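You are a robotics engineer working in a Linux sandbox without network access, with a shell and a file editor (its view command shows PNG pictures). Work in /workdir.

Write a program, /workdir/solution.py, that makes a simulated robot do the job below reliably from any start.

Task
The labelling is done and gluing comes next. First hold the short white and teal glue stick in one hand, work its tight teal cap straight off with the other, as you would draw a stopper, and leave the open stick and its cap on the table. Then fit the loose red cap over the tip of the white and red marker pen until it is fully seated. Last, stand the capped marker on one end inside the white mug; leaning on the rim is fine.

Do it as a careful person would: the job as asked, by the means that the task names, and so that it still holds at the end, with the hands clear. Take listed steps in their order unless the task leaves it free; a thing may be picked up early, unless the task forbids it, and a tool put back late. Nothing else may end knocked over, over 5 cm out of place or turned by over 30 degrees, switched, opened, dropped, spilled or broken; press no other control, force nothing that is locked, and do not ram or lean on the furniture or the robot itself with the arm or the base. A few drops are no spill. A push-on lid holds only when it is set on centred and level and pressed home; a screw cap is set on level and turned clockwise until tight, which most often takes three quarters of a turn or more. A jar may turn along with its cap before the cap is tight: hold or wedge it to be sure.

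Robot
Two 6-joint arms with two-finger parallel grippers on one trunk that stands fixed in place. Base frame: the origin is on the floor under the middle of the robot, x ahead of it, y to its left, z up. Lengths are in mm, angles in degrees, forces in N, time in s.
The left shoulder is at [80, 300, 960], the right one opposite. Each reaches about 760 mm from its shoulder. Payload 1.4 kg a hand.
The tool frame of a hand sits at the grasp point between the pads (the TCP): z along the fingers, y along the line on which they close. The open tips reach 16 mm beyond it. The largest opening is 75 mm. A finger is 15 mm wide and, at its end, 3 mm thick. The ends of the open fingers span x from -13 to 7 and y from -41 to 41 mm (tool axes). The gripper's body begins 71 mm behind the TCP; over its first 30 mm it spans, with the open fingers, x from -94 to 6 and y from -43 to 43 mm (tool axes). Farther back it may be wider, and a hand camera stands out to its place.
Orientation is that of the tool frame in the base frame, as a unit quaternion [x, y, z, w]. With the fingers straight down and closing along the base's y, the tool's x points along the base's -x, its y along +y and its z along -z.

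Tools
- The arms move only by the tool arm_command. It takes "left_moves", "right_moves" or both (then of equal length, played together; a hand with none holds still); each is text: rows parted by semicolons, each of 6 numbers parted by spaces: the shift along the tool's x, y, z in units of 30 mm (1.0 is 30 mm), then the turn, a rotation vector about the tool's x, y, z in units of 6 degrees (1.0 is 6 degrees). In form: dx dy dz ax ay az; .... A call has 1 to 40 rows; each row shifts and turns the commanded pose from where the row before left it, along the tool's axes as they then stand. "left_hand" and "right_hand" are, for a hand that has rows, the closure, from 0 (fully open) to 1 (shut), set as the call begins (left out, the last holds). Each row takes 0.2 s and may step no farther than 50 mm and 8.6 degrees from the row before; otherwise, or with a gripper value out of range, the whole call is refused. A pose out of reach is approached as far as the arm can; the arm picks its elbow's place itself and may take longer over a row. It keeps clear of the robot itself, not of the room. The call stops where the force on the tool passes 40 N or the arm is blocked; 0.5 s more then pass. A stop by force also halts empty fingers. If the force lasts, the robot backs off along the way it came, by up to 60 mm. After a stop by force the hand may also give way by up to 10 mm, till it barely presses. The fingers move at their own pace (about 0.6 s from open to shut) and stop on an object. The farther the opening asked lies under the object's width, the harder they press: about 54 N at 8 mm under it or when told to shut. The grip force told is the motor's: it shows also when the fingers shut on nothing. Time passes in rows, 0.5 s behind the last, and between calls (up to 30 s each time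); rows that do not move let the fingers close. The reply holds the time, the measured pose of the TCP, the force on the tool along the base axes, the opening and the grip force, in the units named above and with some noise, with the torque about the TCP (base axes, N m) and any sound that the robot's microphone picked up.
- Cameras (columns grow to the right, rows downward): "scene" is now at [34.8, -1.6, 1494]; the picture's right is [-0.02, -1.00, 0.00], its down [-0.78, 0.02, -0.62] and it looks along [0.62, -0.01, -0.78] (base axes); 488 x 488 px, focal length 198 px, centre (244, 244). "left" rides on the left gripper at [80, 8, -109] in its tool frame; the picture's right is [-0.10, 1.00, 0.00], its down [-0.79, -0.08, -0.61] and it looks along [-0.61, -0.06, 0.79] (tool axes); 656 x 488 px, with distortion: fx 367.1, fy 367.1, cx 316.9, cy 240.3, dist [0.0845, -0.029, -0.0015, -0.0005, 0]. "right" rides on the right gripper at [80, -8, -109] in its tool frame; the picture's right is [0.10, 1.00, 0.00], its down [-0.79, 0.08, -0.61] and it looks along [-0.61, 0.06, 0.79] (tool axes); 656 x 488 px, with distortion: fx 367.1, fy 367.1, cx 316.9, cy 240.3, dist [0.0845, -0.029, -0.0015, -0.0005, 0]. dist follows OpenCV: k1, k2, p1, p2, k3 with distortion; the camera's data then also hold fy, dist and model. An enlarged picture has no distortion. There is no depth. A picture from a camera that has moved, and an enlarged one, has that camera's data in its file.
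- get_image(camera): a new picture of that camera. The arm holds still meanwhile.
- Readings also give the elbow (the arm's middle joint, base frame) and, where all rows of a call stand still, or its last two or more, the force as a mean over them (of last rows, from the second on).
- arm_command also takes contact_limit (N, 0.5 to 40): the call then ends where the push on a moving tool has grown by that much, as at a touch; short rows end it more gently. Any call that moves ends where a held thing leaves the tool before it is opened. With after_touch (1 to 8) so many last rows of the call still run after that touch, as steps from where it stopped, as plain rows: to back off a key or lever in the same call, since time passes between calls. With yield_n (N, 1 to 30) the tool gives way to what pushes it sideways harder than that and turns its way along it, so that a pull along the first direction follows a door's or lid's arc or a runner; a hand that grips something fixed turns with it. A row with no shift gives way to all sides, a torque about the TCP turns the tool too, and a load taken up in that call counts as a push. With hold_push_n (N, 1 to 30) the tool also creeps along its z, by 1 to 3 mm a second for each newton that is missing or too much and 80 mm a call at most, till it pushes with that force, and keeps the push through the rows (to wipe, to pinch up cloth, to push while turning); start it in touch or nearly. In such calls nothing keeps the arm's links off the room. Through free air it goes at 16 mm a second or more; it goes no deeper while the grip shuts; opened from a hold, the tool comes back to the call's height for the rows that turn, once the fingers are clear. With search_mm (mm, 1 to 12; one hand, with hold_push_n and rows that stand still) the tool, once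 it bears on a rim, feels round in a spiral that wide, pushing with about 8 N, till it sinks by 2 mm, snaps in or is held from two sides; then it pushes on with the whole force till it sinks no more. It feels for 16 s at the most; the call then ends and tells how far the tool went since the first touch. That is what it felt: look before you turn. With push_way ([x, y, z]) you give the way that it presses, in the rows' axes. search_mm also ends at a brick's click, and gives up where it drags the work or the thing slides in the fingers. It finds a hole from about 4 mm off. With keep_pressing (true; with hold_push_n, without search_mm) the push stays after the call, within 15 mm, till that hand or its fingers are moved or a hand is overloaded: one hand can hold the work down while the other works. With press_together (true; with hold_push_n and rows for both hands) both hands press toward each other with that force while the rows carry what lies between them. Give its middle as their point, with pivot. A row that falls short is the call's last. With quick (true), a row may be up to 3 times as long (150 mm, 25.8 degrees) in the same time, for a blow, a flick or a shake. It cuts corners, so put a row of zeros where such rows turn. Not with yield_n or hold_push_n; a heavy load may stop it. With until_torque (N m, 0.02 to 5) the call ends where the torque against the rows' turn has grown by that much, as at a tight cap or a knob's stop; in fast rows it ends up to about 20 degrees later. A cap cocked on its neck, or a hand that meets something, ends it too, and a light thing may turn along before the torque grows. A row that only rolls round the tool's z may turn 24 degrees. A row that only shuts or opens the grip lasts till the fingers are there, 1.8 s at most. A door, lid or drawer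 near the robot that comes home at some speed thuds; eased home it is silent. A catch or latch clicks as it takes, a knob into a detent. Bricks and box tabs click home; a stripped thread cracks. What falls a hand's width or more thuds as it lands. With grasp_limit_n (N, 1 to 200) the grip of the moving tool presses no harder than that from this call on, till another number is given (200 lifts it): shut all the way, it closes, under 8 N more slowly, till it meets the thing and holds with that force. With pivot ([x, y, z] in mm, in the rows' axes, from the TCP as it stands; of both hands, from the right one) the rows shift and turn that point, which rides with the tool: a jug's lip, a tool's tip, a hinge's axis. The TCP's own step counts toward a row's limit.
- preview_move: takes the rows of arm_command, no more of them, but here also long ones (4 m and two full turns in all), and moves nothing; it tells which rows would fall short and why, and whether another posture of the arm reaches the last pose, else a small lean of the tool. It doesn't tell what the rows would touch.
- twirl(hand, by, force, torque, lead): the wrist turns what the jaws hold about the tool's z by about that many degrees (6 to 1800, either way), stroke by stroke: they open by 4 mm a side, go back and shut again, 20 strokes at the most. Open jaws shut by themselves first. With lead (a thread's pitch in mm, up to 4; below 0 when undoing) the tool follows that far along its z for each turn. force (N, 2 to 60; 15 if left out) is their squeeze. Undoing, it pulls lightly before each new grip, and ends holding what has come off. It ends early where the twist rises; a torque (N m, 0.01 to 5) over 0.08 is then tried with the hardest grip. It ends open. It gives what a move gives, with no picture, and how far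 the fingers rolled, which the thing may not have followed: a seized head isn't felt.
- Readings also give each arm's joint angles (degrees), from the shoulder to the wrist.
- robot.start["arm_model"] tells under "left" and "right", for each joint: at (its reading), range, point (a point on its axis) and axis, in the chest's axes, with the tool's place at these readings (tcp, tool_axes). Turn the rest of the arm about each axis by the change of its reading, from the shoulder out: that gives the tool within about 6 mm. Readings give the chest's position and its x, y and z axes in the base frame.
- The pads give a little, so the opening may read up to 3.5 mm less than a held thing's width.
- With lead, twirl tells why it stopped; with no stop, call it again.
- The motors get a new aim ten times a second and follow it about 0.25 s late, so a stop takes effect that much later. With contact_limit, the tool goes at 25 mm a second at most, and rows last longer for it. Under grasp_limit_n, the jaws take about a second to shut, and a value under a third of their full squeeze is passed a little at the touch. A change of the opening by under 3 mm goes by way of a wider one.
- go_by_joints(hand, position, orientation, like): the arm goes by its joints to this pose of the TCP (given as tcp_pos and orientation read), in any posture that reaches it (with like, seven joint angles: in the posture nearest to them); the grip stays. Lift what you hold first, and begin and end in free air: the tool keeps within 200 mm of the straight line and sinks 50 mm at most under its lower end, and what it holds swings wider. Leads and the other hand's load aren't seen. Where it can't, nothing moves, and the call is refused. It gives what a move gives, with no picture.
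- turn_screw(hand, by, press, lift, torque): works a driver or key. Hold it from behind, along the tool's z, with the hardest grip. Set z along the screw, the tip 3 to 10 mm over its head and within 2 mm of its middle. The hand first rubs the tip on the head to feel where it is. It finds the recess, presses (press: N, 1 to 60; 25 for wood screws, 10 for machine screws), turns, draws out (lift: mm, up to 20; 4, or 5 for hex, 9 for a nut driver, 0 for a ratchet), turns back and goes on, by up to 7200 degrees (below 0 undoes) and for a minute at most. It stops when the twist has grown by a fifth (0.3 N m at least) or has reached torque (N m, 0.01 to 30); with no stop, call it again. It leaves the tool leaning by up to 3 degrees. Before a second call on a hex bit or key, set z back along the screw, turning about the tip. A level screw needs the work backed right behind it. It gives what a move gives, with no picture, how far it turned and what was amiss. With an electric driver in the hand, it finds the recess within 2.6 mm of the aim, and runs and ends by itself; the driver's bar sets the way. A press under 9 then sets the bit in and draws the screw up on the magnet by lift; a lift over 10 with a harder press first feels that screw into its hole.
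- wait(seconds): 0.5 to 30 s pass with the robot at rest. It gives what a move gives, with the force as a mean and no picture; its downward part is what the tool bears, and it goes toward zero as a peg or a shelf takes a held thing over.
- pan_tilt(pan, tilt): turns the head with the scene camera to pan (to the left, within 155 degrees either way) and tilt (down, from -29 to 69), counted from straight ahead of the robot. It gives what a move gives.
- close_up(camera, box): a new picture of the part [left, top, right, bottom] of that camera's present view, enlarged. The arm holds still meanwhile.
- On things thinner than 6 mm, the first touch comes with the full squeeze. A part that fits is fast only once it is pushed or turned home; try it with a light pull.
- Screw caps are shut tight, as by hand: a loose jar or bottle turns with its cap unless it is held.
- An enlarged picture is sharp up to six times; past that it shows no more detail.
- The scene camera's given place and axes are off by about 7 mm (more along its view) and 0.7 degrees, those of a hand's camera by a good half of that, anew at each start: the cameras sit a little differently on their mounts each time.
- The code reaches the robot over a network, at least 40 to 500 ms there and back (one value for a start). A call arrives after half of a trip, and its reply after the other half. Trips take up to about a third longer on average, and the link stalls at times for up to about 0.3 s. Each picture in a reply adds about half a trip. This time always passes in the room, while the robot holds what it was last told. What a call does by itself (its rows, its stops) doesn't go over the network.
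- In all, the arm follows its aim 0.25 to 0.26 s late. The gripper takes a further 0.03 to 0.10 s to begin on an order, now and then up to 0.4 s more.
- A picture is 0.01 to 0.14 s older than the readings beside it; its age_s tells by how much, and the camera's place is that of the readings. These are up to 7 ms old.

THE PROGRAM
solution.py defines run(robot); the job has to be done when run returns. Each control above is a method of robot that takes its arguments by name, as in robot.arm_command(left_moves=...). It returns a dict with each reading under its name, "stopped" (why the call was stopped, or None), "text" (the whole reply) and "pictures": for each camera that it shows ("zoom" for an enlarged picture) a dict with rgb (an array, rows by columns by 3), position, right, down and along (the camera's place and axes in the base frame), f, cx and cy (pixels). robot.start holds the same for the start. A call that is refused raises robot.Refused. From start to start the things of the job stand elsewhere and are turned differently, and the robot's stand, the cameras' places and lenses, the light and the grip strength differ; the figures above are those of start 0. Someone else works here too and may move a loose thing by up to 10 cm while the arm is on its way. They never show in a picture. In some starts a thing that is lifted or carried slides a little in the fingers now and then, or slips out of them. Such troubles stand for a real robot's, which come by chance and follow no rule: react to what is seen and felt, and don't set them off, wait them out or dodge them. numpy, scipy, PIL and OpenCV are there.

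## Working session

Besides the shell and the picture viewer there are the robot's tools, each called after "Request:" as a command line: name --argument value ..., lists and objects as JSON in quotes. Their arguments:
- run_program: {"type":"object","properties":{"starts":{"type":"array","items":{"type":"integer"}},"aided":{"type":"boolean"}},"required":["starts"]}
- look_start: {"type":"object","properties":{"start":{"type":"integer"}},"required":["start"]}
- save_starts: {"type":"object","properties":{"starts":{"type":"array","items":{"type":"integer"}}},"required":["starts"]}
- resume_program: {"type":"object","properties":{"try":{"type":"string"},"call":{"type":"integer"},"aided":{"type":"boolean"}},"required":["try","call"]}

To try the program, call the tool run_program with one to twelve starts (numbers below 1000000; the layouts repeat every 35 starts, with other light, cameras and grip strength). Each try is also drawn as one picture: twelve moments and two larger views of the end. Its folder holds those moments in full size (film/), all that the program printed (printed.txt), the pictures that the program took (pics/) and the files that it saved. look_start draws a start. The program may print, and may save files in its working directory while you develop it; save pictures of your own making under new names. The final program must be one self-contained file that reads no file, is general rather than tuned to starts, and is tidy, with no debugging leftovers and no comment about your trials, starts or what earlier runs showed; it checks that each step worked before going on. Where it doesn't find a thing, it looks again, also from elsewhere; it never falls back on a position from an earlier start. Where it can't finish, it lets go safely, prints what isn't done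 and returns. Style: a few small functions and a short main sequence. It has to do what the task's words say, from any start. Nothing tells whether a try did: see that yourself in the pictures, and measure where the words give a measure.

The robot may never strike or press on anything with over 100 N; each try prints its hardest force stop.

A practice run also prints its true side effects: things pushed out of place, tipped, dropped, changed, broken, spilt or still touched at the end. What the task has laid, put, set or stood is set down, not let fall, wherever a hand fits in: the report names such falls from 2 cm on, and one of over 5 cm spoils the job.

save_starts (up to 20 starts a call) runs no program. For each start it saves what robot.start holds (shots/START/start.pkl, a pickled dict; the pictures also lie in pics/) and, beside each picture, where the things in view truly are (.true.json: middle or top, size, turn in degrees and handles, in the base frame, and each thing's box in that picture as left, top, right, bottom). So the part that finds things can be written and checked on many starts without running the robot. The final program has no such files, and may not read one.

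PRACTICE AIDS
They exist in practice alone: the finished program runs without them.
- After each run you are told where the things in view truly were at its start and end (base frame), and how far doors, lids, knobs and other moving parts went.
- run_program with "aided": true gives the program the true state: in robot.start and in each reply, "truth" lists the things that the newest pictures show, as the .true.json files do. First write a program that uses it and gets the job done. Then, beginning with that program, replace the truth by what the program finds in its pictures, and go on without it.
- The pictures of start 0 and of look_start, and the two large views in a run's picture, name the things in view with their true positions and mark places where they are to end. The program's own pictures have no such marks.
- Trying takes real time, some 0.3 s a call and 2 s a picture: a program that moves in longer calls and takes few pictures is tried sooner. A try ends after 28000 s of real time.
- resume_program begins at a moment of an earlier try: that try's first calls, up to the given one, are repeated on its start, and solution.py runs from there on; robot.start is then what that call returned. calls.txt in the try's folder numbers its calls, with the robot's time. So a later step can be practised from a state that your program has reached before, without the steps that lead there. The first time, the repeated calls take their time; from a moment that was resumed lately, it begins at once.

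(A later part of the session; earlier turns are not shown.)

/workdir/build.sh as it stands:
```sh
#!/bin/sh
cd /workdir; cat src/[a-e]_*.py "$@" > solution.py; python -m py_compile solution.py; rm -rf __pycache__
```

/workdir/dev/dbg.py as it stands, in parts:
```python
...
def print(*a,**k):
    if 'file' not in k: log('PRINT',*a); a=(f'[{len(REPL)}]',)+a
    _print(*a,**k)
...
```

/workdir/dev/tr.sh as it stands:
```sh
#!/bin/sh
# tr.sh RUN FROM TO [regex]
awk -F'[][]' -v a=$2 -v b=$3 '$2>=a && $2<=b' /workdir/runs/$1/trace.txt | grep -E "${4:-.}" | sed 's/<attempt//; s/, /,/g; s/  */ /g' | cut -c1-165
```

View /workdir/runs/047_start166/film.png

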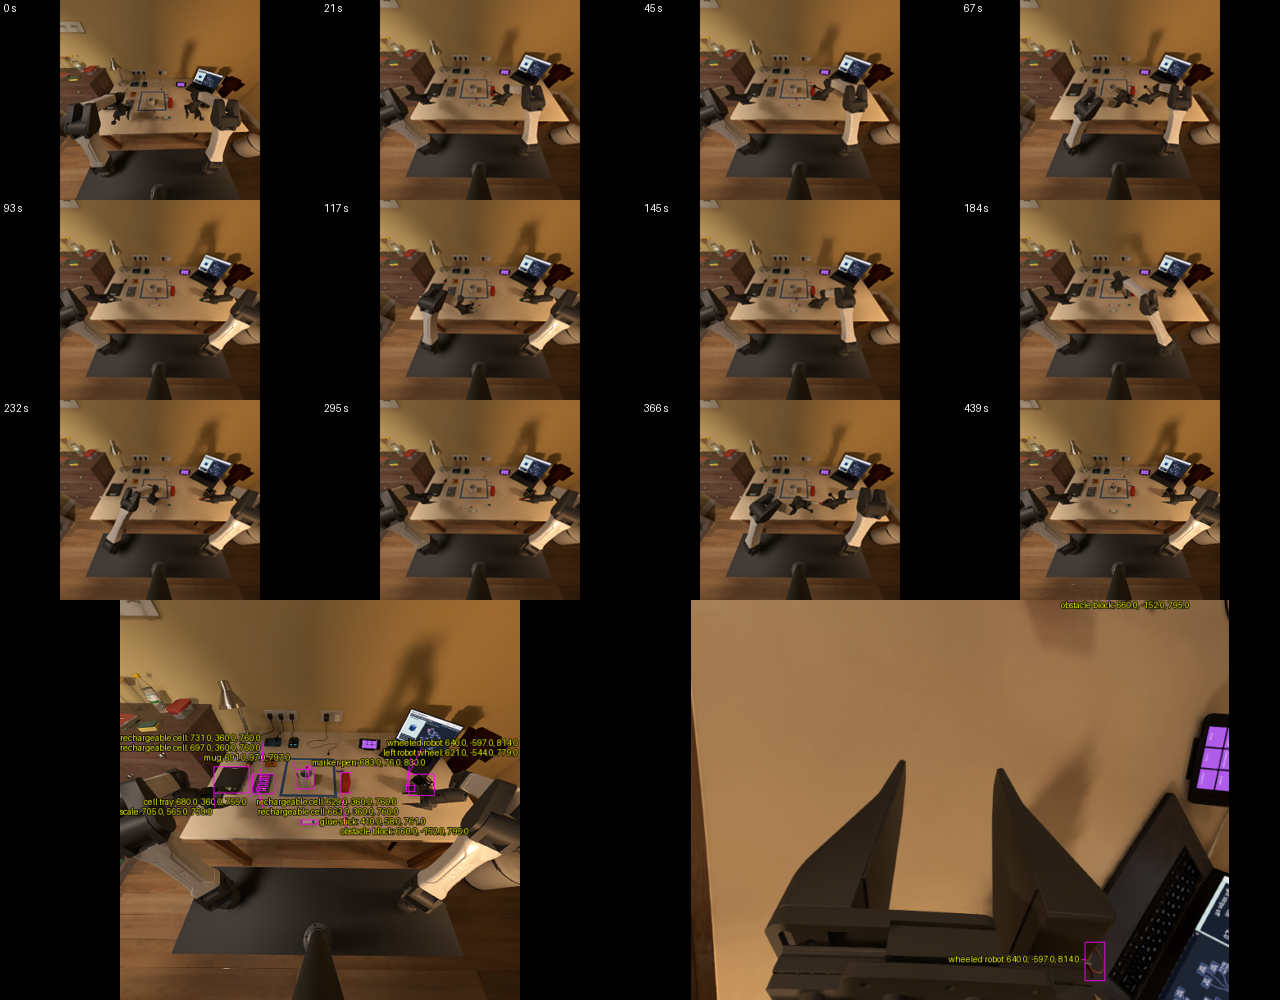

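```bash
cd /workdir && dev/tr.sh 047_start166 80 130 'mv r|LOAD' | cut -c1-170 | head -40; ls runs/047_start166/film
```

```text
[80] LOAD left open glue stick [-23.36 -0.26 -5.74] [0.88 0.01 0.48] gap 19.7 held mid [440.56 374.22 914.99]
[84] LOAD left open glue stick [-23.28 -0.35 -6.13] [0.88 0. 0.47] gap 19.7 held mid [402.31 58.24 791.05]
[100] mv r travel<park<survey at [438.0,-389.9,916.4] lead [2.0,-0.1,3.6] [-0.1,-1.0,0.4] F [2.4,-1.7,-0.1] gap 20.0 marg 33
[101] mv r travel<park<survey at [438.0,-389.9,916.5] lead [2.0,-0.1,3.5] [-0.1,-1.0,0.4] F [2.0,-1.6,-0.1] gap 20.0 marg 33
[102] LOAD right glue cap [-10.82 -0.2 2.83] [ 0.85 -0. 0.53] gap 20.0 held mid [ 441.41 -384.73 908.32]
[103] mv r travel<lay_down<empty_hands at [478.8,-106.5,905.6] lead [1.4,0.3,-2.5] [0.3,0.8,-0.2] F [-5.0,-0.5,-0.7] gap 20.0 marg 17
[104] mv r travel<lay_down<empty_hands at [484.1,-104.3,804.4] lead [-3.9,-1.9,-8.4] [0.2,1.0,-0.2] F [0.8,0.4,1.4] gap 20.0 marg 17
[104] LOAD right glue cap [-10.82 -0.2 2.83] [ 0.85 -0. 0.53] gap 20.0 held mid [483.99 -98.09 796.23]
[105] mv r lower<lay_down<empty_hands at [483.2,-104.5,801.0] lead [-3.0,-1.7,-9.0] [0.2,1.0,-0.1] F [0.0,-0.3,1.7] gap 20.0 marg 17
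[106] mv r lower<lay_down<empty_hands at [483.4,-104.2,795.9] lead [-3.2,-2.0,-7.9] [0.2,1.0,-0.1] F [0.3,-0.1,1.7] gap 20.0 marg 17
[107] mv r lower<lay_down<empty_hands at [482.8,-104.3,791.6] lead [-2.6,-1.9,-7.6] [0.3,0.9,-0.1] F [0.4,-0.6,1.4] gap 20.0 marg 17
[108] mv r lower<lay_down<empty_hands at [481.8,-104.7,786.5] lead [-1.6,-1.5,-6.5] [0.3,0.6,-0.1] F [-0.7,-0.2,1.9] gap 20.0 marg 17
[109] mv r lower<lay_down<empty_hands at [482.6,-104.4,782.3] lead [-2.4,-1.8,-6.3] [0.2,0.9,-0.1] F [-0.8,0.5,1.2] gap 20.0 marg 17
[110] mv r lower<lay_down<empty_hands at [482.7,-104.2,778.6] lead [-2.5,-2.0,-6.6] [0.2,0.9,-0.1] F [-0.7,-0.1,1.0] gap 20.0 marg 17
[111] mv r lower<lay_down<empty_hands at [482.0,-104.3,773.5] lead [-1.8,-1.9,-5.5] [0.3,0.6,-0.2] F [-0.8,0.3,1.5] gap 20.0 marg 17
[112] mv r lower<lay_down<empty_hands at [482.0,-104.3,770.3] lead [-1.8,-1.9,-6.3] [0.3,0.8,-0.2] F [-1.8,-0.9,1.8] gap 20.0 marg 17
[113] mv r lower<lay_down<empty_hands at [482.0,-104.6,765.8] lead [-1.8,-1.6,-5.8] [0.3,0.8,-0.2] F [-1.5,0.3,1.7] gap 20.0 marg 17
[114] mv r lower<lay_down<empty_hands at [482.1,-104.0,763.6] lead [-1.9,-2.2,-7.6] [0.2,0.7,-0.2] F [-2.4,-0.1,1.6] gap 20.0 marg 17
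[115] mv r lower<lay_down<empty_hands at [483.0,-103.8,763.0] lead [-2.8,-2.4,-11.0] [-0.2,1.0,-0.0] F [-4.2,-0.4,4.0] gap 20.0 marg 17
[116] mv r lower<lay_down<empty_hands at [483.4,-102.2,762.7] lead [-3.2,-4.0,-14.7] [-0.9,1.1,-0.2] F [-2.2,-1.5,4.5] gap 20.0 marg 17
[117] mv r lower<lay_down<empty_hands at [483.8,-102.1,763.1] lead [-3.6,-4.1,-7.1] [-0.9,1.1,-0.2] F [0.9,0.0,1.0] gap 20.0 marg 17
[120] mv r lay_down<empty_hands<put_away_glue at [475.9,-104.9,811.0] lead [4.3,-1.3,5.0] [-0.6,-0.7,-0.2] F [-2.9,-0.6,-1.2] gap 44.8 marg 17
[121] mv r travel<park<survey at [478.1,-105.0,890.3] lead [2.1,-1.2,4.7] [-0.5,-0.7,-0.0] F [0.1,-1.1,-2.5] gap 44.8 marg 17
[122] mv r travel<park<survey at [439.4,-388.4,919.3] lead [0.6,-1.6,0.7] [0.4,0.1,-0.0] F [-3.2,2.8,-0.8] gap 44.8 marg 33
[125] mv r travel<take<fetch at [472.8,-187.4,897.9] lead [1.2,-1.3,-2.9] [-0.8,0.2,0.3] F [-2.0,-0.5,0.0] gap 44.8 marg 47
[126] mv r travel<take<fetch at [504.8,10.9,901.9] lead [3.2,1.8,-6.9] [-0.3,-0.3,0.5] F [-4.5,-3.0,-0.5] gap 44.8 marg 40
[127] mv r travel<take<fetch at [509.6,14.2,846.5] lead [-1.6,-1.5,-11.6] [-0.7,0.4,0.6] F [0.7,0.0,1.5] gap 44.8 marg 49
[130] mv r nudge<settle<close_in at [542.2,37.6,818.1] lead [-0.1,-0.8,-6.3] [-0.7,0.6,0.6] F [-4.9,-3.5,0.5] gap 44.8 marg 29
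00_0s.png
01_21s.png
02_45s.png
03_67s.png
04_93s.png
05_117s.png
06_145s.png
07_184s.png
08_232s.png
09_295s.png
10_366s.png
11_439s.png
```

```bash
cd /workdir && ls runs/047_start166/pics | tail -12; python -c "
from PIL import Image
a=Image.open('runs/047_start166/film/11_439s.png'); print(a.size)
w,h=a.size
b=a.crop((int(w*.35),int(h*.36),int(w*.68),int(h*.62))).resize((990,780),Image.LANCZOS); b.save('v/m.png')"
```

```text
352_zoom.json
352_zoom.png
355_left.json
355_left.png
356_zoom.json
356_zoom.png
380_zoom.json
380_zoom.png
386_zoom.json
386_zoom.png
387_zoom.json
387_zoom.png
(640, 400)
```

View /workdir/runs/047_start166/pics/386_zoom.png

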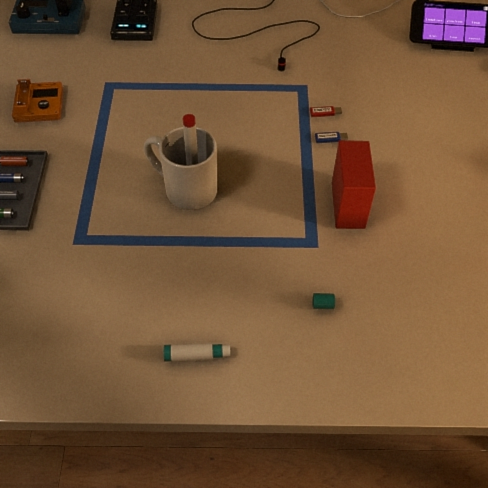

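```bash
cd /workdir && ./build.sh && wc -l solution.py && python -m py_compile solution.py && grep -nE "open\(|pickle|imwrite|\.save|dbg|truth|trace" solution.py; awk 'length>120' solution.py; sed -n 1,395p solution.py
```

```text
1054 solution.py
"""Open the glue stick, cap the marker and stand it in the mug.

The scene camera finds the things, the hand cameras guide each grasp, and every
step is checked before the next begins. Lengths are in mm, angles in degrees.
"""
from itertools import count, product
from typing import NamedTuple

import cv2
import numpy as np
from numpy.linalg import norm
from scipy.spatial import cKDTree
from scipy.spatial.transform import Rotation
from scipy.stats import siegelslopes

X, Y, Z = np.eye(3)
CIRCLE = np.array([[np.cos(angle), np.sin(angle), 0] for angle in np.radians(range(0, 360, 10))])
TABLE = 750          # height of the table top
WORK_HEIGHT = 860    # where the two hands work together
TRAVEL_HEIGHT = 895  # clear of all that stands on the table
SPAN = 510           # an arm stretched farther than this reads forces that are not there
OPEN = 45            # finger gap for going round a thing
SHOULDER, NECK, NIB = 98.4, 117, 17  # where the marker's barrel and neck end, and the length of its nib
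MUG_RADIUS, MUG_HEIGHT, MUG_DEPTH = 40.2, 95, 87
# The line from the right hand to the left while both hold the same thing, and where their fingers point then,
# so that the wrists have room and the hand cameras pass each other.
WORK_LINE = np.array([0.174, 0.985, 0])
LEFT_FACING, RIGHT_FACING = np.array([0.81, -0.14, -0.57]), np.array([-0.21, 0.04, -0.98])


class Shape(NamedTuple):
    """A round thing. Its place for the fingers and its parts (from, to, radius, coloured) count from one end."""
    name: str
    colour: str
    hand: str
    hold: float
    parts: tuple


BARREL = ((0, 9, 8.16, True), (9, 98.4, 8.5, False))
MARKER = Shape("marker", "red", "left", 25, BARREL + ((98.4, NECK, 6.12, True), (NECK, NECK + NIB, 1.85, True)))
CAPPED_MARKER = Shape("capped marker", "red", "left", 25, BARREL + ((98.4, 140.4, 8.1, True),))
RED_CAP = Shape("red cap", "red", "right", 11, ((0, 42, 8.1, True),))
GLUE_CAP = Shape("glue cap", "teal", "right", 11, ((0, 27.8, 9.85, True),))
GLUE = Shape("glue stick", "teal", "right", 11, GLUE_CAP.parts + ((27.8, 79.4, 10.3, False), (79.4, 88, 9.85, True)))
OPEN_GLUE = Shape("open glue stick", "teal", "left", 25, ((0, 8.6, 9.85, True), (8.6, 60.2, 10.3, False),
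                                                          (60.2, 72, 8.5, True), (72, 82, 7.5, False)))
CAPS = (RED_CAP, GLUE_CAP)

# Outline of an open finger as its own camera sees it (tool frame).
FINGER_OUTLINE = np.array([[4.9, 45.2, -11.2], [6.2, 39.85, 13.7], [4.5, 37.9, 15.4],
                           [-4.4, 37.4, 13.7], [-19.3, 37.6, -1.1]])
# Balls that cover a hand with half-open fingers and its camera: x, y, z, radius (tool frame).
HAND_BALLS = np.array([[-4, 26, 3, 12], [-4, -26, 3, 12], [-25, 25, -40, 25], [-25, -25, -40, 25],
                       [-78, 27, -87, 26], [-78, -27, -87, 26], [-44, 0, -105, 55], [-44, 0, -170, 50],
                       [80, 0, -115, 32]])


class Trouble(Exception):
    """A step did not work out."""


# ---------------------------------------------------------------- geometry

def unit(v):
    return v / (norm(v, axis=-1, keepdims=True) + 1e-12)


def across(v, axis):
    """The part of v that is square to a unit axis."""
    return v - axis * (v @ axis)


def turn(vector):
    return Rotation.from_rotvec(vector, degrees=True).as_matrix()


def turn_between(a, b):
    return Rotation.from_matrix(b @ a.T).as_rotvec(degrees=True)


class Pose(NamedTuple):
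    p: np.ndarray
    R: np.ndarray

    def moved(self, shift, spin=(0, 0, 0), lever=0 * Z):
        """Shifted, and turned about the point at the end of `lever`."""
        return Pose(self.p + shift + lever - turn(spin) @ lever, turn(spin) @ self.R)

    def toward(self, other, share):
        return self.moved((other.p - self.p) * share, turn_between(self.R, other.R) * share)


class Rod(NamedTuple):
    """Where a round thing is: its held end and the direction to its other end."""
    shape: Shape
    end: np.ndarray
    axis: np.ndarray

    @property
    def length(self):
        return self.shape.parts[-1][1]

    @property
    def radius(self):
        return self.shape.parts[0][2]

    @property
    def middle(self):
        return self.at(self.length / 2)

    @property
    def tip(self):
        return self.at(self.length)

    def at(self, distance):
        return self.end + self.axis * distance

    def moved(self, shift):
        return self._replace(end=self.end + shift)

    def reversed(self):
        return Rod(self.shape, self.tip, -self.axis)

    def in_tool(self, pose):
        return Rod(self.shape, (self.end - pose.p) @ pose.R, self.axis @ pose.R)

    def in_base(self, pose):
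        return Rod(self.shape, pose.p + pose.R @ self.end, pose.R @ self.axis)


def tool_axes(axis, tilt, facing=-Z):
    """Tool axes for holding a rod: fingers along `facing`, then leant toward the rod's axis by `tilt`."""
    fingers = unit(across(facing, axis))
    return np.column_stack([axis, np.cross(fingers, axis), fingers]) @ turn(Y * tilt)


def posture(side, pose):
    """How an arm takes a pose: the span of its upper arm and forearm, and the angles of its last five joints."""
    wrist = pose.p - pose.R @ [44, 0, 166.3] - [60, 300 * side, 960]
    out = unit(across(wrist, Z))
    normal, fingers = np.cross(Z, out), pose.R[:, 2]
    link = unit(across(fingers, normal))
    far, high = (wrist - 74 * link) @ out - 20, (wrist - 74 * link) @ Z
    bend = np.arccos(np.clip((far ** 2 + high ** 2 - 264 ** 2 - 252 ** 2) / (2 * 264 * 252), -1, 1))
    shoulder = np.degrees(np.arctan2(far, high) - np.arctan2(252 * np.sin(bend), 264 + 252 * np.cos(bend)))
    elbow = np.degrees(bend) + 13.75
    pitch = np.degrees(np.arctan2(link @ out, link @ Z)) % 360 - shoulder - elbow
    yaw = np.degrees(np.arcsin(fingers @ normal))
    roll = np.degrees(np.arccos(np.clip(np.cross(normal, link) @ pose.R[:, 0], -1, 1)))
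    return np.hypot(far, high), shoulder, elbow, pitch, yaw, roll


def reach_margin(side, pose):
    """How far a pose lies inside an arm's joint ranges, in degrees; 2 mm of reach count as a degree."""
    span, shoulder, elbow, pitch, yaw, roll = posture(side, pose)
    return min((SPAN - span) / 2 - 3, 118 - shoulder, 165 - elbow, 82 - abs(pitch), 88 - abs(yaw), 118 - roll)


# ---------------------------------------------------------------- seeing

def sample(image, points):
    points = points.astype(np.float32)
    return cv2.remap(image, points[..., 0], points[..., 1], cv2.INTER_LINEAR)


class View:
    """A picture without distortion, with its camera's place."""

    def __init__(self, reply):
        picture, = reply["pictures"].values()
        self.f, self.centre = picture["f"], np.array([picture["cx"], picture["cy"]])
        self.eye = np.array(picture["position"], float)
        self.axes = np.column_stack([picture["right"], picture["down"], picture["along"]])
        rgb = np.ascontiguousarray(picture["rgb"], np.float32)
        valid = np.ones(rgb.shape[:2], np.float32)
        if "dist" in picture:
            lens = np.array([[self.f, 0, picture["cx"]], [0, picture["fy"], picture["cy"]], [0, 0, 1]])
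            rgb, valid = (cv2.undistort(image, lens, np.array(picture["dist"], float)) for image in (rgb, valid))
        self.rgb = cv2.GaussianBlur(rgb, (0, 0), 0.7)
        self.valid = cv2.erode(valid, np.ones((11, 11)), borderValue=0)
        red, green, blue = np.log(self.rgb + 6).transpose(2, 0, 1)
        self.redness = redness = red - green - np.clip(np.median(red - green), 0.1, 0.45)
        blueness = blue - green - np.clip(np.median(blue - green), -0.6, -0.2)
        odd = (np.hypot(redness, blueness) > 0.35) | (green < np.median(green) - 0.9)
        self.masks = {"red": np.float32(redness > 0.45), "teal": np.float32((redness < -0.52) & (blueness < 0.3)),
                      "not table": np.float32(odd)}

    def depth(self, points):
        return (points - self.eye) @ self.axes[:, 2]

    def project(self, points):
        local = (points - self.eye) @ self.axes
        return self.centre + self.f * local[..., :2] / local[..., 2:]

    def ray(self, pixels):
        return (pixels - self.centre) / self.f @ self.axes[:, :2].T + self.axes[:, 2]

    def at_height(self, pixels, height):
        ray = self.ray(pixels)
        return self.eye + ray * (height - self.eye[2]) / ray[..., 2:]

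    def normals(self, points, tangents):
        """Directions in the picture that are square to the edges through these points."""
        return unit(self.project(points + 0.1 * tangents) - self.project(points)) @ [[0, 1], [-1, 0]]

    def shows(self, pixels):
        return sample(self.valid, pixels[None])[0] > 0.99

    def patches(self, colour):
        contours, _ = cv2.findContours(np.uint8(self.masks[colour]), cv2.RETR_EXTERNAL, cv2.CHAIN_APPROX_NONE)
        return [contour[:, 0].astype(float) for contour in contours if cv2.contourArea(contour) > 15]

    def edges(self, colour):
        """Edge points of the patches of one colour, to a fraction of a pixel, and their outward normals."""
        patches = self.patches(colour)
        points = np.vstack(patches)
        normals = unit(np.vstack([np.roll(p, -2, 0) - np.roll(p, 2, 0) for p in patches])) @ [[0, 1], [-1, 0]]
        steps = np.arange(-3, 3.1, 0.5)
        change = np.diff(sample(self.rgb, points[:, None] + steps[:, None] * normals[:, None]), axis=1)
        weight = (4 * (change @ [1, -1.35, 0]) ** 2 + (change ** 2).sum(2)) ** 1.5 + 1e-9
        points += normals * (weight @ (steps[1:] - 0.25) / weight.sum(1))[:, None]
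        shown = self.shows(points)
        return points[shown], normals[shown]

    def contrast(self, points, tangents, blur, channel):
        """How fast the brightness changes across the edges through these points."""
        light = cv2.GaussianBlur(np.log(self.rgb[..., channel] + 10), (0, 0), blur)
        slope = sample(np.dstack(np.gradient(light)[::-1]), self.project(points))
        return (slope * self.normals(points, tangents)).sum(-1)


def outline(view, rod, step=0.8):
    """The visible edges of a rod's coloured parts: points, their pixels and their outward normals."""
    sight = view.eye - rod.end
    front = unit(across(sight, rod.axis))
    flank = np.cross(rod.axis, front)
    parts = ((0, 0, 0, False),) + rod.shape.parts + ((0, 0, 0, False),)
    edges = []
    for before, (start, stop, radius, coloured), after in zip(parts, parts[1:], parts[2:]):
        if not coloured:
            continue
        half = np.arccos(min(radius / (sight @ front), 0.9))
        for sign, where, (_, _, next_radius, next_coloured) in ((-1, start, before), (1, stop, after)):
            out = front * np.cos(half) + sign * flank * np.sin(half)
            edges.append((rod.at(np.arange(start + step / 2, stop, step)[:, None]) + radius * out, out, rod.axis))
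            faces_us = sign * (sight @ rod.axis - where) > 0
            ring = max(radius, next_radius) if faces_us else radius
            arc = (half, 2 * np.pi - half) if faces_us and next_radius < radius - 2 else (-half, half)
            angle = np.arange(*arc, step / ring)
            aside = np.abs(np.sin(angle)) * ring
            angle = angle[(aside <= radius) & (aside >= next_radius * next_coloured), None]
            edges.append((rod.at(where) + ring * (front * np.cos(angle) + flank * np.sin(angle)),
                          sign * rod.axis, flank * np.cos(angle) - front * np.sin(angle)))
    points, outward, tangents = np.concatenate([np.broadcast_arrays(*edge) for edge in edges], axis=1)
    pixels, normals = view.project(points), view.normals(points, tangents)
    normals *= np.sign(((view.project(points + 0.1 * outward) - pixels) * normals).sum(1))[:, None]
    return points, pixels, normals


def slide(view, rod):
    """Shift a rod a little across the view to where its outline encloses its colour best."""
    _, pixels, normals = outline(view, rod, 2)
    scale = view.f / view.depth(rod.middle)
    shifts = np.mgrid[-14:15:2, -14:15:2].reshape(2, -1).T
    pixels = pixels + scale * shifts[:, None]
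    mask = view.masks[rod.shape.colour]
    score = sum(sample(mask, pixels - normals * scale * width) - sample(mask, pixels + normals * scale * width)
                for width in (1.5, 4)).mean(1)
    return score.max(), rod.moved(view.axes[:, :2] @ shifts[score.argmax()])


def fit(view, rod, play, swing):
    """Fit a rod to the picture's edges, trusting the guess to `play` mm and `swing` degrees.

    Returns the share of its outline that lies on edges, and the fitted rod."""
    seen, seen_normals = view.edges(rod.shape.colour)
    if len(seen) < 10:
        return 0, rod
    guess = rod
    trust = np.diag(np.r_[np.ones(3) / play, np.ones(3) / np.radians(swing)] ** 2)
    for slack in np.r_[np.geomspace(4 * view.f / view.depth(rod.middle), 0.7, 10), 0.7, 0.7]:
        points, pixels, normals = outline(view, rod)
        near = 2 + slack
        apart, pair = cKDTree(np.c_[pixels, near * normals]).query(np.c_[seen, near * seen_normals])
        miss = ((seen - pixels[pair]) * normals[pair]).sum(1)
        local = (points[pair] - view.eye) @ view.axes
        slope = np.c_[normals[pair], -(normals[pair] * local[:, :2]).sum(1) / local[:, 2]]
        slope = slope * view.f / local[:, 2:] @ view.axes.T
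        slope = np.c_[slope, np.cross(points[pair] - rod.middle, slope)]
        weight = 0.1 * (apart < 3 * near) / (slack * (1 + (miss / slack) ** 2)) ** 2
        back = np.r_[guess.middle - rod.middle, np.cross(rod.axis, guess.axis)]
        change = np.linalg.solve(slope.T * weight @ slope + trust, slope.T * weight @ miss + trust @ back)
        axis = turn(np.degrees(change[3:])) @ rod.axis
        rod = Rod(rod.shape, rod.middle + change[:3] - axis * rod.length / 2, axis)
    shown = view.shows(pixels)
    found = cKDTree(np.c_[seen, 2 * seen_normals]).query(np.c_[pixels, 2 * normals])[0] < 2
    return (found & shown).sum() / max(shown.sum(), 60), rod


def best_fit(view, guesses, play, swing, least):
    likely = sorted((slide(view, rod) for rod in guesses), key=lambda pair: -pair[0])[:5]
    share, rod = max((fit(view, rod, play, swing) for _, rod in likely), key=lambda pair: pair[0], default=(0, None))
    return rod if share >= least else None


def spot(view, *expected, within=30, least=0.3):
    """The rod as the picture shows it near where it is expected, or None."""
    guesses, shape = [], expected[0].shape
    for rod, patch, (start, stop, _, coloured) in product(expected, view.patches(shape.colour), shape.parts):
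        part = rod.at((start + stop) / 2)
        shift = view.eye + view.ray(patch.mean(0)) * view.depth(part) - part
        if coloured and norm(shift) < within:
            guesses.append(rod.moved(shift))
    return best_fit(view, [*expected, *guesses], 15, 5, least) if view.patches(shape.colour) else None


def on_table(view, shape):
    """The thing wherever it lies or stands on the table in this picture, or None.

    A cap's ends look alike, so a lying one is taken to point to the left or toward the robot."""
    model, is_cap = Rod(shape, np.zeros(3), X), shape in CAPS
    lying = [Rod(shape, Z * model.radius, turn(Z * yaw) @ X) for yaw in np.arange(45, 225 if is_cap else 405, 7.5)]
    standing = [Rod(shape, Z * model.length, -Z)] * is_cap
    guesses = []
    for patch in view.patches(shape.colour):
        plain = sample(view.masks[shape.colour], np.linspace(patch, patch.mean(0), 6)[2:]).mean() > 0.8
        if plain and 12 < norm(np.ptp(view.at_height(patch, TABLE), axis=0)) < 130:
            for rod, (start, stop, _, _) in product(standing + lying, shape.parts[::2]):
                part = rod.at((start + stop) / 2)
                guesses.append(rod.moved(view.at_height(patch.mean(0), TABLE + part[2]) - part))
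    return best_fit(view, guesses, 6, 3, 0.7)


def joint(view, cap):
    """How the marker's neck lies to the cap's mouth, from the width and middle of the red along the cap's line.

    Returns the direction that the picture measures in, the offset and kink that way, and the gap."""
    side = unit(np.cross(cap.tip - view.eye, cap.axis))
    along, aside = np.arange(-45, 100, 0.5), np.arange(-45, 45, 0.1)
    red = sample(view.redness, view.project(cap.at(cap.length + along[:, None, None]) + aside[:, None] * side)) > 0.5
    without_glints = cv2.morphologyEx(np.uint8(red), cv2.MORPH_CLOSE, np.ones((1, 31)))
    _, labels, boxes, _ = cv2.connectedComponentsWithStats(without_glints)
    red &= ((boxes[:, 0] > 0) & (boxes[:, 0] + boxes[:, 2] < len(aside)) & (boxes[:, 4] > 1000))[labels]
    first, last = aside[red.argmax(1)], aside[::-1][red[:, ::-1].argmax(1)]
    width, middle = (last - first) * red.any(1), (first + last) / 2
    wide = np.flatnonzero(width > 1.74 * cap.radius)
    rim = max(np.split(wide, np.flatnonzero(np.diff(wide) > 3) + 1), key=len)
    if len(rim) < 10:
        raise Trouble("the red cap is not in sight")
    along -= along[rim[-1]]
    tip = np.flatnonzero((width > 2) & (along > 2) & (along < 80))[:80]
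    neck = tip[width[tip] > 0.68 * np.median(width[rim])]
    gap = along[max(neck, default=rim[-1])] - (NECK - SHOULDER)
    lines = [siegelslopes(middle[rows], along[rows] - max(gap, 0))
             for rows in (rim[-44:-2], tip[:-4] if len(tip) > 14 else rim[-44:-2])]
    kink, offset = np.subtract(lines[1][:2], lines[0][:2])
    return side, offset, kink, gap


def mug_rim(view, near, within):
    """The middle of the mug's rim, which shows as a bright ring over a round foot, or None."""
    best = np.array([*near[:2], TABLE + MUG_HEIGHT])
    blur = 0.9 * view.f / view.depth(best)
    for step, span in ((3, within), (0.7, 5)):
        steps = np.arange(-span, span + 0.1, step)
        rims = best + np.array(list(product(steps, steps, [0])))[:, None]
        edges = (view.contrast(rims + CIRCLE * radius - Z * depth, np.cross(Z, CIRCLE), blur, 2)
                 for radius, depth in ((MUG_RADIUS - 5, 0), (MUG_RADIUS, 0), (MUG_RADIUS - 3, MUG_HEIGHT - 6)))
        inner, outer, foot = (edge / (np.abs(edge) + 0.01) for edge in edges)
        score = inner.mean(1) - outer.mean(1) - 0.5 * foot[:, CIRCLE[:, 0] < 0].mean(1)
        best = rims[score.argmax(), 0]
    return best if score.max() > 1.15 else None


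def camera_shift(view, pose):
    """How far a hand's camera sits from its given place (tool axes), judged by the open fingers."""
    points, tangents = [], []
    for side in (1, -1):
        corners = FINGER_OUTLINE * [1, side, 1]
        for a, b, number in zip(corners, corners[1:], (12, 4, 6, 8)):
            points += [a + (b - a) * (i + 0.5) / number for i in range(number)]
            tangents += [side * unit(b - a)] * number
    best = np.zeros(3)
    for step, span, blur in ((1.25, 12, 1.8), (0.25, 6, 1)):
        shifts = best + step * np.array(list(product(range(-span, span + 1), repeat=3)))
        edge = view.contrast(pose.p + (points - shifts[:, None]) @ pose.R.T, tangents @ pose.R.T, blur, 0)
        best = shifts[(edge / np.sqrt(np.abs(edge) + 0.005)).mean(1).argmax()]
    return best


# ---------------------------------------------------------------- moving

class Hand:
    """One arm: its measured pose, the pose that it is told to hold (aim) and what it carries (load)."""
```

```bash
cd /workdir && cat src/c_hand.py src/d_bench.py
```

```text
# ---------------------------------------------------------------- moving

class Hand:
    """One arm: its measured pose, the pose that it is told to hold (aim) and what it carries (load)."""

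    def __init__(self, robot, name, side):
        self.robot, self.name, self.side = robot, name, side
        self.heard = ""
        self.read(robot.wait(seconds=0.5))
        self.aim = self.pose
        self.mount = self.load = None

    def read(self, reply):
        self.pose = Pose(np.array(reply[self.name + "_tcp_pos"], float),
                         Rotation.from_quat(reply[self.name + "_orientation"]).as_matrix())
        self.gap = reply[self.name + "_finger_gap"]
        self.heard += str(reply.get("heard") or "")

    @property
    def held(self):
        return self.load.in_base(self.pose)

    def outward(self, point):
        return unit(across(point - [60, 300 * self.side, 0], Z))

    def placing(self, rod, facing=-Z):
        """The pose that brings the load to where this rod is, with the fingers toward `facing`."""
        R = tool_axes(rod.axis, 0, facing) @ tool_axes(self.load.axis, 0, Z).T
        return Pose(rod.end - R @ self.load.end, R)

    def look(self):
        self.read(self.robot.wait(seconds=0.5))
        view = View(self.robot.get_image(camera=self.name))
        p, R = self.pose
        if self.mount is None:
            self.mount = Pose((view.eye - p) @ R + camera_shift(view, self.pose), R.T @ view.axes)
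        view.eye, view.axes = p + R @ self.mount.p, R @ self.mount.R
        return view

    def check_load(self):
        """Make sure that the load is still there, and see how a long one has slid or swung in the fingers."""
        shape, end, axis = self.load
        if abs(self.gap - 2 * self.load.radius) > 4:
            raise Trouble(f"the {self.name} hand does not hold the {shape.name}")
        if shape not in CAPS:
            view = self.look()
            swung = [Rod(shape, turn(Y * angle) @ across(end, Y), turn(Y * angle) @ unit(across(axis, Y)))
                     for angle in (0, -12, 12, -24, 24)]
            rod = spot(view, *(rod.in_base(self.pose) for rod in swung), within=20, least=0.5)
            self.load = rod.in_tool(self.pose) if rod else self.load

    def grip(self, gap, force=200):
        self.read(self.robot.arm_command(**{self.name + "_moves": "; ".join(["0 0 0 0 0 0"] * 5),
                                            self.name + "_hand": 1 - gap / 75}, grasp_limit_n=force))

    def release(self):
        self.grip(min(self.gap + 5, OPEN))
        self.grip(OPEN)
        self.load = None

    def go(self, pose, step=30):
        too_far = max(posture(self.side, pose)[0] - SPAN, 0)
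        move({self: pose.moved(-self.outward(pose.p) * too_far)}, step)

    def nudge(self, pose):
        """Move gently by what is missing to a pose, keeping the lead that the soft joints need."""
        shift = pose.p - self.pose.p
        self.go(self.aim.moved(shift, turn_between(self.pose.R, pose.R)), np.clip(norm(shift) / 4, 3, 10))

    def settle(self, pose, tries):
        for _ in range(tries):
            if norm(pose.p - self.pose.p) > 1.5 or norm(turn_between(self.pose.R, pose.R)) > 1.5:
                self.nudge(pose)

    def steer(self, point, shift, spin):
        """Shift a point that rides with the tool, and turn about it, creeping on until the sticky joints follow."""
        lever, goal = (point - self.pose.p) @ self.pose.R, Pose(point, self.pose.R).moved(shift, spin)
        for _ in range(15):
            point = self.pose.p + self.pose.R @ lever
            miss, twist = goal.p - point, turn_between(self.pose.R, goal.R)
            if norm(miss) < 0.7 and norm(twist) < 1.5:
                return
            self.go(self.aim.moved(np.clip(miss, -6, 6), twist * (norm(twist) > 1.2), self.aim.R @ lever))

    def lower(self, lag):
        """Lower the load until it rests on something, which shows when the arm falls behind by `lag`."""
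        lags = []
        while not lags or lags[-1] < min(lags[-6:]) + lag:
            if len(lags) > 20:
                raise Trouble(f"the {self.load.shape.name} met nothing to rest on")
            self.go(self.aim.moved(-Z * 4))
            lags.append(self.pose.p[2] - self.aim.p[2])
        self.go(self.aim.moved(Z * lag))


def play(paths):
    """Run one hand or both through lists of poses, in one call. Tells whether all were within reach."""
    moves = {}
    for hand, path in paths.items():
        rows = [np.r_[(b.p - a.p) @ a.R / 30, turn_between(a.R, b.R) @ a.R / 6]
                for a, b in zip([hand.aim] + path, path + path[-1:])]
        moves[hand.name + "_moves"] = "; ".join(" ".join(f"{value:.5f}" for value in row) for row in rows)
    reply = hand.robot.arm_command(**moves)
    reached = not any("out of reach" in key for key in reply)
    for hand, path in paths.items():
        hand.read(reply)
        hand.aim = path[-1] if reached and not reply["stopped"] else hand.pose
    for hand in paths:
        if hand.load and hand.gap < 5:
            lost, hand.load = hand.load, None
            raise Trouble(f"the {lost.shape.name} slipped out of the {hand.name} hand")
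    if reply["stopped"]:
        raise Trouble(f"a move ended early: {reply['stopped']}")
    return reached


def move(goals, step=30):
    """Take one hand or both straight to their goals, `step` mm a row. Tells whether they were within reach."""
    rows = max(max(norm(goal.p - hand.aim.p) / step, norm(turn_between(hand.aim.R, goal.R)) / 6)
               for hand, goal in goals.items())
    shares = np.linspace(0, 1, int(min(rows + 1.999, 40)))[1:]
    paths = {hand: [hand.aim.toward(goal, share) for share in shares] for hand, goal in goals.items()}
    return play(paths) if len(shares) else True


def raised(hand, pose):
    """A pose above this one in which the hand and its load clear all that stands on the table."""
    hang = min(pose.R[2] @ hand.load.end, pose.R[2] @ hand.load.tip, 0) if hand.load else 0
    up = Z * max(TRAVEL_HEIGHT - pose.p[2] - hang, 0)
    options = [pose.moved(up - hand.outward(pose.p) * back) for back in (0, 20, 40, 60)]
    return max(options, key=lambda option: min(reach_margin(hand.side, option), 3))


def travel(goals):
    """Take one hand or both up, over and down to their goals. A wide turn goes by the middle of the wrist's range."""
    reached = move({hand: raised(hand, hand.aim) for hand in goals}, 20)
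    for hand, goal in goals.items():
        if reached and norm(turn_between(hand.aim.R, goal.R)) > 120:
            half_way = (hand.aim.p + goal.p) / 2
            move({hand: raised(hand, Pose(half_way, tool_axes(-hand.outward(half_way), -25)))})
    if not (reached and move({hand: raised(hand, goal) for hand, goal in goals.items()}) and move(goals, 20)):
        raise Trouble("a hand did not get to where it was sent")


# ---------------------------------------------------------------- the table

class Bench:
    """The robot at the table, with its latest overview of what is there."""

    def __init__(self, robot):
        self.robot = robot
        self.hands = self.left, self.right = Hand(robot, "left", 1), Hand(robot, "right", -1)
        robot.pan_tilt(pan=0, tilt=55)
        self.scene = View(robot.get_image(camera="scene"))
        self.homes = {}    # where each thing was first seen
        self.laid = set()  # the things that have been set down
        self.retries = 0   # failed tries of the present step; the next one is planned with wider margins

    def prepare(self):
        """Find where the hands' cameras sit, over the bare table, and half close the fingers."""
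        travel({hand: Pose(np.array([330, 420 * hand.side, 930]), tool_axes(-X, 0)) for hand in self.hands})
        for hand in self.hands:
            hand.look()
            hand.grip(OPEN)

    def zoom(self, point, half):
        size = min(half * self.scene.f / self.scene.depth(point), 200)
        middle = np.clip(self.scene.project(point), size, len(self.scene.rgb) - size)
        return View(self.robot.close_up(camera="scene", box=[int(v) for v in np.r_[middle - size, middle + size]]))

    def park(self):
        travel({hand: Pose(np.array([440, 390 * hand.side, 920]), tool_axes(-Y * hand.side, 25, turn(Y * -25) @ -Z))
                for hand in self.hands})

    def survey(self):
        """With the hands aside, map the covered part of the table and what stands up from it."""
        self.park()
        view = self.overview = self.zoom(np.array([570, 0, TABLE]), 340)
        self.mug = mug_rim(view, (700, 50), 250)
        grid = np.mgrid[200:900:6, -450:450:6, TABLE:TABLE + 1].T[0]
        pixels = view.project(grid)
        covered = [grid[sample((1 - view.masks["not table"]) * view.valid, pixels) < 0.5]]
        solid, standing = [np.zeros(3)], True
        for height in range(5, 100, 10):
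            standing &= sample(view.masks["red"] + view.masks["teal"], view.project(grid + Z * height)) > 0.5
            solid.append(grid[standing] + Z * height)
        if self.mug is not None:
            covered += [self.mug - Z * MUG_HEIGHT + CIRCLE * radius for radius in (30, 70)]
            solid += [self.mug - Z * depth + CIRCLE * radius
                      for depth, radius in ((0, 40), (20, 65), (50, 70), (80, 55))]
        self.covered, self.solid = cKDTree(np.vstack(covered)), cKDTree(np.vstack(solid))

    def views(self):
        """Pictures of the table: the overview, then closer ones, then from the hands."""
        self.survey()
        yield self.overview
        for x, y in product((400, 700), (0, 250, -250)):
            yield self.zoom(np.array([x, y, TABLE]), 190)
        for hand in self.hands:
            travel({hand: Pose(np.array([400, 200 * hand.side, 920]), tool_axes(-X, 0))})
            yield hand.look()
            yield self.zoom(np.array([500, 480 * hand.side, TABLE]), 230)

    def find(self, shape):
        for view in self.views():
            rod = on_table(view, shape)
            if rod and view.depth(rod.middle) > 400:  # What is seen from afar has to bear a closer look.
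                rod = on_table(self.zoom(rod.middle, max(1.35 * rod.length, 110)), shape)
            if rod:
                self.homes.setdefault(shape, rod.middle)
                self.strike_out(rod)
                return rod
        raise Trouble(f"the {shape.name} is nowhere to be seen")

    def strike_out(self, rod):
        """Take a thing that is about to be picked up off the maps."""
        along = np.clip((self.solid.data - rod.end) @ rod.axis, 0, rod.length)
        self.solid = cKDTree(self.solid.data[norm(self.solid.data - rod.at(along[:, None]), axis=1) > 35])
        ends = self.overview.project(np.array([rod.end, rod.tip]))
        cv2.line(self.overview.masks[rod.shape.colour], *ends.astype(int).tolist(), color=0, thickness=24)

    def find_mug(self):
        for view in self.views():
            rim = mug_rim(view, (700, 50), 330) if self.mug is None else self.mug
            if rim is not None:
                return rim
        raise Trouble("the mug is nowhere to be seen")

    def room(self, rod):
        """How much bare table lies round a rod's place."""
        return self.covered.query([[x, y, TABLE] for x, y, _ in (rod.end, rod.middle, rod.tip)])[0].min()

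    def clearance(self, pose):
        """How far a hand in this pose stays from what stands on the table."""
        return (self.solid.query(pose.p + HAND_BALLS[:, :3] @ pose.R.T)[0] - HAND_BALLS[:, 3]).min()

    def ease(self, hand, pose):
        """How well a pose lies within reach and clear of other things; below zero it does not."""
        return min(reach_margin(hand.side, pose), self.clearance(pose) / 3)


# ---------------------------------------------------------------- taking and laying down

def stands(rod):
    return bool(rod.axis[2] < -0.7)


def end_grasp(rod, facing=-Z, tilt=30):
    """The hold near a rod's end that leaves its other end free to work on."""
    depth = 0 if stands(rod) else 6.5
    return Pose(rod.at(rod.shape.hold) - unit(across(facing, rod.axis)) * depth,
                tool_axes(rod.axis, tilt, facing))


def working_grasps(hand, rod):
    if stands(rod):
        return [end_grasp(rod._replace(axis=-Z), turn(Z * yaw) @ hand.outward(rod.end), tilt)
                for tilt, yaw in product((48, 54), (0, 20, -20, 40, -40))]
    return [end_grasp(rod).moved(0, Z * skew) for skew in (0, 6, -6, 12, -12)]


def plain_grasps(hand, rod):
    if stands(rod):
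        return working_grasps(hand, rod)
    return [Pose(rod.at(rod.length * share) + Z * 7, turn(Z * skew) @ tool_axes(rod.axis * way, tilt))
            for skew, tilt, share, way in product((0, 12, -12, 24, -24), (0, 20, -20, 35, -35),
                                                  (0.45, 0.25, 0.65, 0.15), (1, -1))]


def way_back(rod, grasp):
    """The side from which a hand comes to a thing on the table, so that its camera has the thing in view."""
    return -grasp.R[:, 2] if stands(rod) else Z


def easiest(bench, hands, rod, grasps):
    """The first grasp that is easy enough, or else the easiest: its ease, hand and pose."""
    enough = 4 + bench.retries
    options = [(min(bench.ease(hand, pose), bench.ease(hand, pose.moved(way_back(rod, pose) * 75)), enough), hand, pose)
               for hand in hands for pose in grasps(hand, rod)]
    return max(options, key=lambda option: option[0])


def close_in(hand, rod, grasp, back, doubt):
    """From 75 mm `back` of a grasp, go in by the hand's camera and take hold of a rod known to `doubt` mm."""
    wanted = rod.in_tool(grasp)
    where = -wanted.end @ wanted.axis
    for distance, within, tries in [(35, doubt, 3), (8, 15, 3), (0, 10, 2)] + [(0, 10, 4)] * stands(rod):
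        view = hand.look()
        sight = unit(rod.middle - view.eye)
        seen = spot(view, *(rod.moved(sight * within * share) for share in (0, -0.4, 0.4)), within=within)
        jump = (seen or rod).middle - rod.middle
        if not seen or max(norm(across(jump, sight)), norm(jump) - 10) > within or seen.axis @ rod.axis < 0.96:
            raise Trouble(f"the {rod.shape.name} is not where it was")
        spin = 0 * Z if stands(rod) else np.degrees(np.cross(grasp.R @ wanted.axis, seen.axis))
        rod, grasp = seen, grasp.moved(0, spin)
        grasp = grasp.moved(rod.at(where) - wanted.in_base(grasp).at(where))
        hand.settle(grasp.moved(back * distance), tries)
    miss = grasp.p - hand.pose.p
    if norm(across(miss, back)) > 6 or abs(miss @ back) > 11:
        raise Trouble(f"the {hand.name} hand does not get at the {rod.shape.name}")
    hand.grip(0, force=7)
    hand.grip(0)
    hand.load = Rod(rod.shape, across(wanted.end, Y), unit(across(wanted.axis, Y)))
    hand.check_load()


def take(hand, rod, grasp):
    back = way_back(rod, grasp)
    travel({hand: grasp.moved(back * 75)})
    close_in(hand, rod, grasp, back, 55)
    hand.go(hand.aim.moved(Z * 60), 12)
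    hand.check_load()


def shift_elsewhere(bench, rod):
    """Pick a thing up with a hand that gets at it, a free one if possible, and lay it where it should be."""
    ease, hand, grasp = easiest(bench, sorted(bench.hands, key=lambda hand: bool(hand.load)), rod, plain_grasps)
    if ease < -2:
        raise Trouble(f"no hand gets at the {rod.shape.name}")
    if hand.load:
        lay_down(bench, hand)
    take(hand, rod, grasp)
    lay_down(bench, hand)


def shows_mouth(bench, hand):
    """Turn the free end of a cap toward the scene camera, and tell whether it is hollow."""
    travel({hand: hand.placing(Rod(hand.load.shape, np.array([300, -170, 900]), unit(np.array([-2, 8, 5]))))})
    view = bench.zoom(hand.held.middle, 100)
    cap = spot(view, hand.held, within=50)
    if not cap:
        raise Trouble(f"the {hand.load.shape.name} does not show in the {hand.name} hand")
    ring = CIRCLE @ tool_axes(cap.axis, 0).T[::-1]
    shades = sample(view.rgb[..., 0], view.project(cap.tip + np.arange(1, cap.radius - 0.5)[:, None, None] * ring))
    return np.percentile(shades, 15) < 0.7 * np.percentile(shades, 90)


def fetch(bench, shape):
    """Get a thing into its hand by its end. If it lies badly for that, lay it somewhere better first."""
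    hand = getattr(bench, shape.hand)
    for holder in bench.hands:
        if holder.load and holder.load.shape is shape:
            if holder is hand and hand.load.axis[0] > 0.45 and hand.load.end @ hand.load.axis > -shape.hold - 9:
                return
            lay_down(bench, holder)
    for _ in range(4):
        rod = bench.find(shape)
        ease, _, grasp = easiest(bench, [hand], rod, working_grasps)
        if ease < min(1 + 1.5 * bench.retries, 4):
            shift_elsewhere(bench, rod)
            continue
        take(hand, rod, grasp)
        if shape is not RED_CAP or stands(rod) or shows_mouth(bench, hand):
            return
        hand.load = hand.load.reversed()
        lay_down(bench, hand)
    raise Trouble(f"the {hand.name} hand does not get at the {shape.name}")


def free_place(bench, hand):
    """The pose that sets a hand's load on bare table: the glue's parts where it lay, other things within easy reach."""
    load, options = hand.load, []
    owner = getattr(bench, load.shape.hand)
    keep = load.shape.colour == GLUE.colour
    near = bench.homes[GLUE] if keep else (400, 120 * owner.side, TABLE)
    tilt = np.degrees(np.arcsin(load.axis[2]))
    for x, y, yaw in product(range(260, 620, 20), range(-340, 350, 20), (0, 45, 90)):
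        point = np.array([x, y, TABLE])
        if load.shape in CAPS and tilt > 42:
            rod = Rod(load.shape, point + Z * load.length, -Z)
            pose, regrasp = hand.placing(rod, hand.outward(point)), end_grasp(rod, owner.outward(point), 48)
        else:
            axis = turn(Z * (180 + (90 - yaw) * owner.side)) @ turn(Y * max(tilt - 38, 0)) @ X
            rod = Rod(load.shape, point + Z * load.radius - (axis + Z * axis[2]) * load.length / 2, axis)
            pose, regrasp = hand.placing(rod), end_grasp(rod)
        ease = min((bench.room(rod) - 35) / 2, bench.ease(hand, pose), bench.ease(owner, regrasp), 7)
        options.append((ease - (norm(point - near) / 100) ** 2 - yaw / (4 if keep else 20), pose))
    return max(options, key=lambda option: option[0])[1]


def lay_down(bench, hand):
    bench.survey()
    hand.check_load()
    travel({hand: free_place(bench, hand).moved(Z * 28)})
    hand.check_load()
    hand.lower(8)
    bench.laid.add(hand.load.shape)
    hand.release()
    hand.go(hand.aim.moved(Z * 60), 12)


def empty_hands(bench):
    for hand in bench.hands:
        if hand.load:
            lay_down(bench, hand)
```

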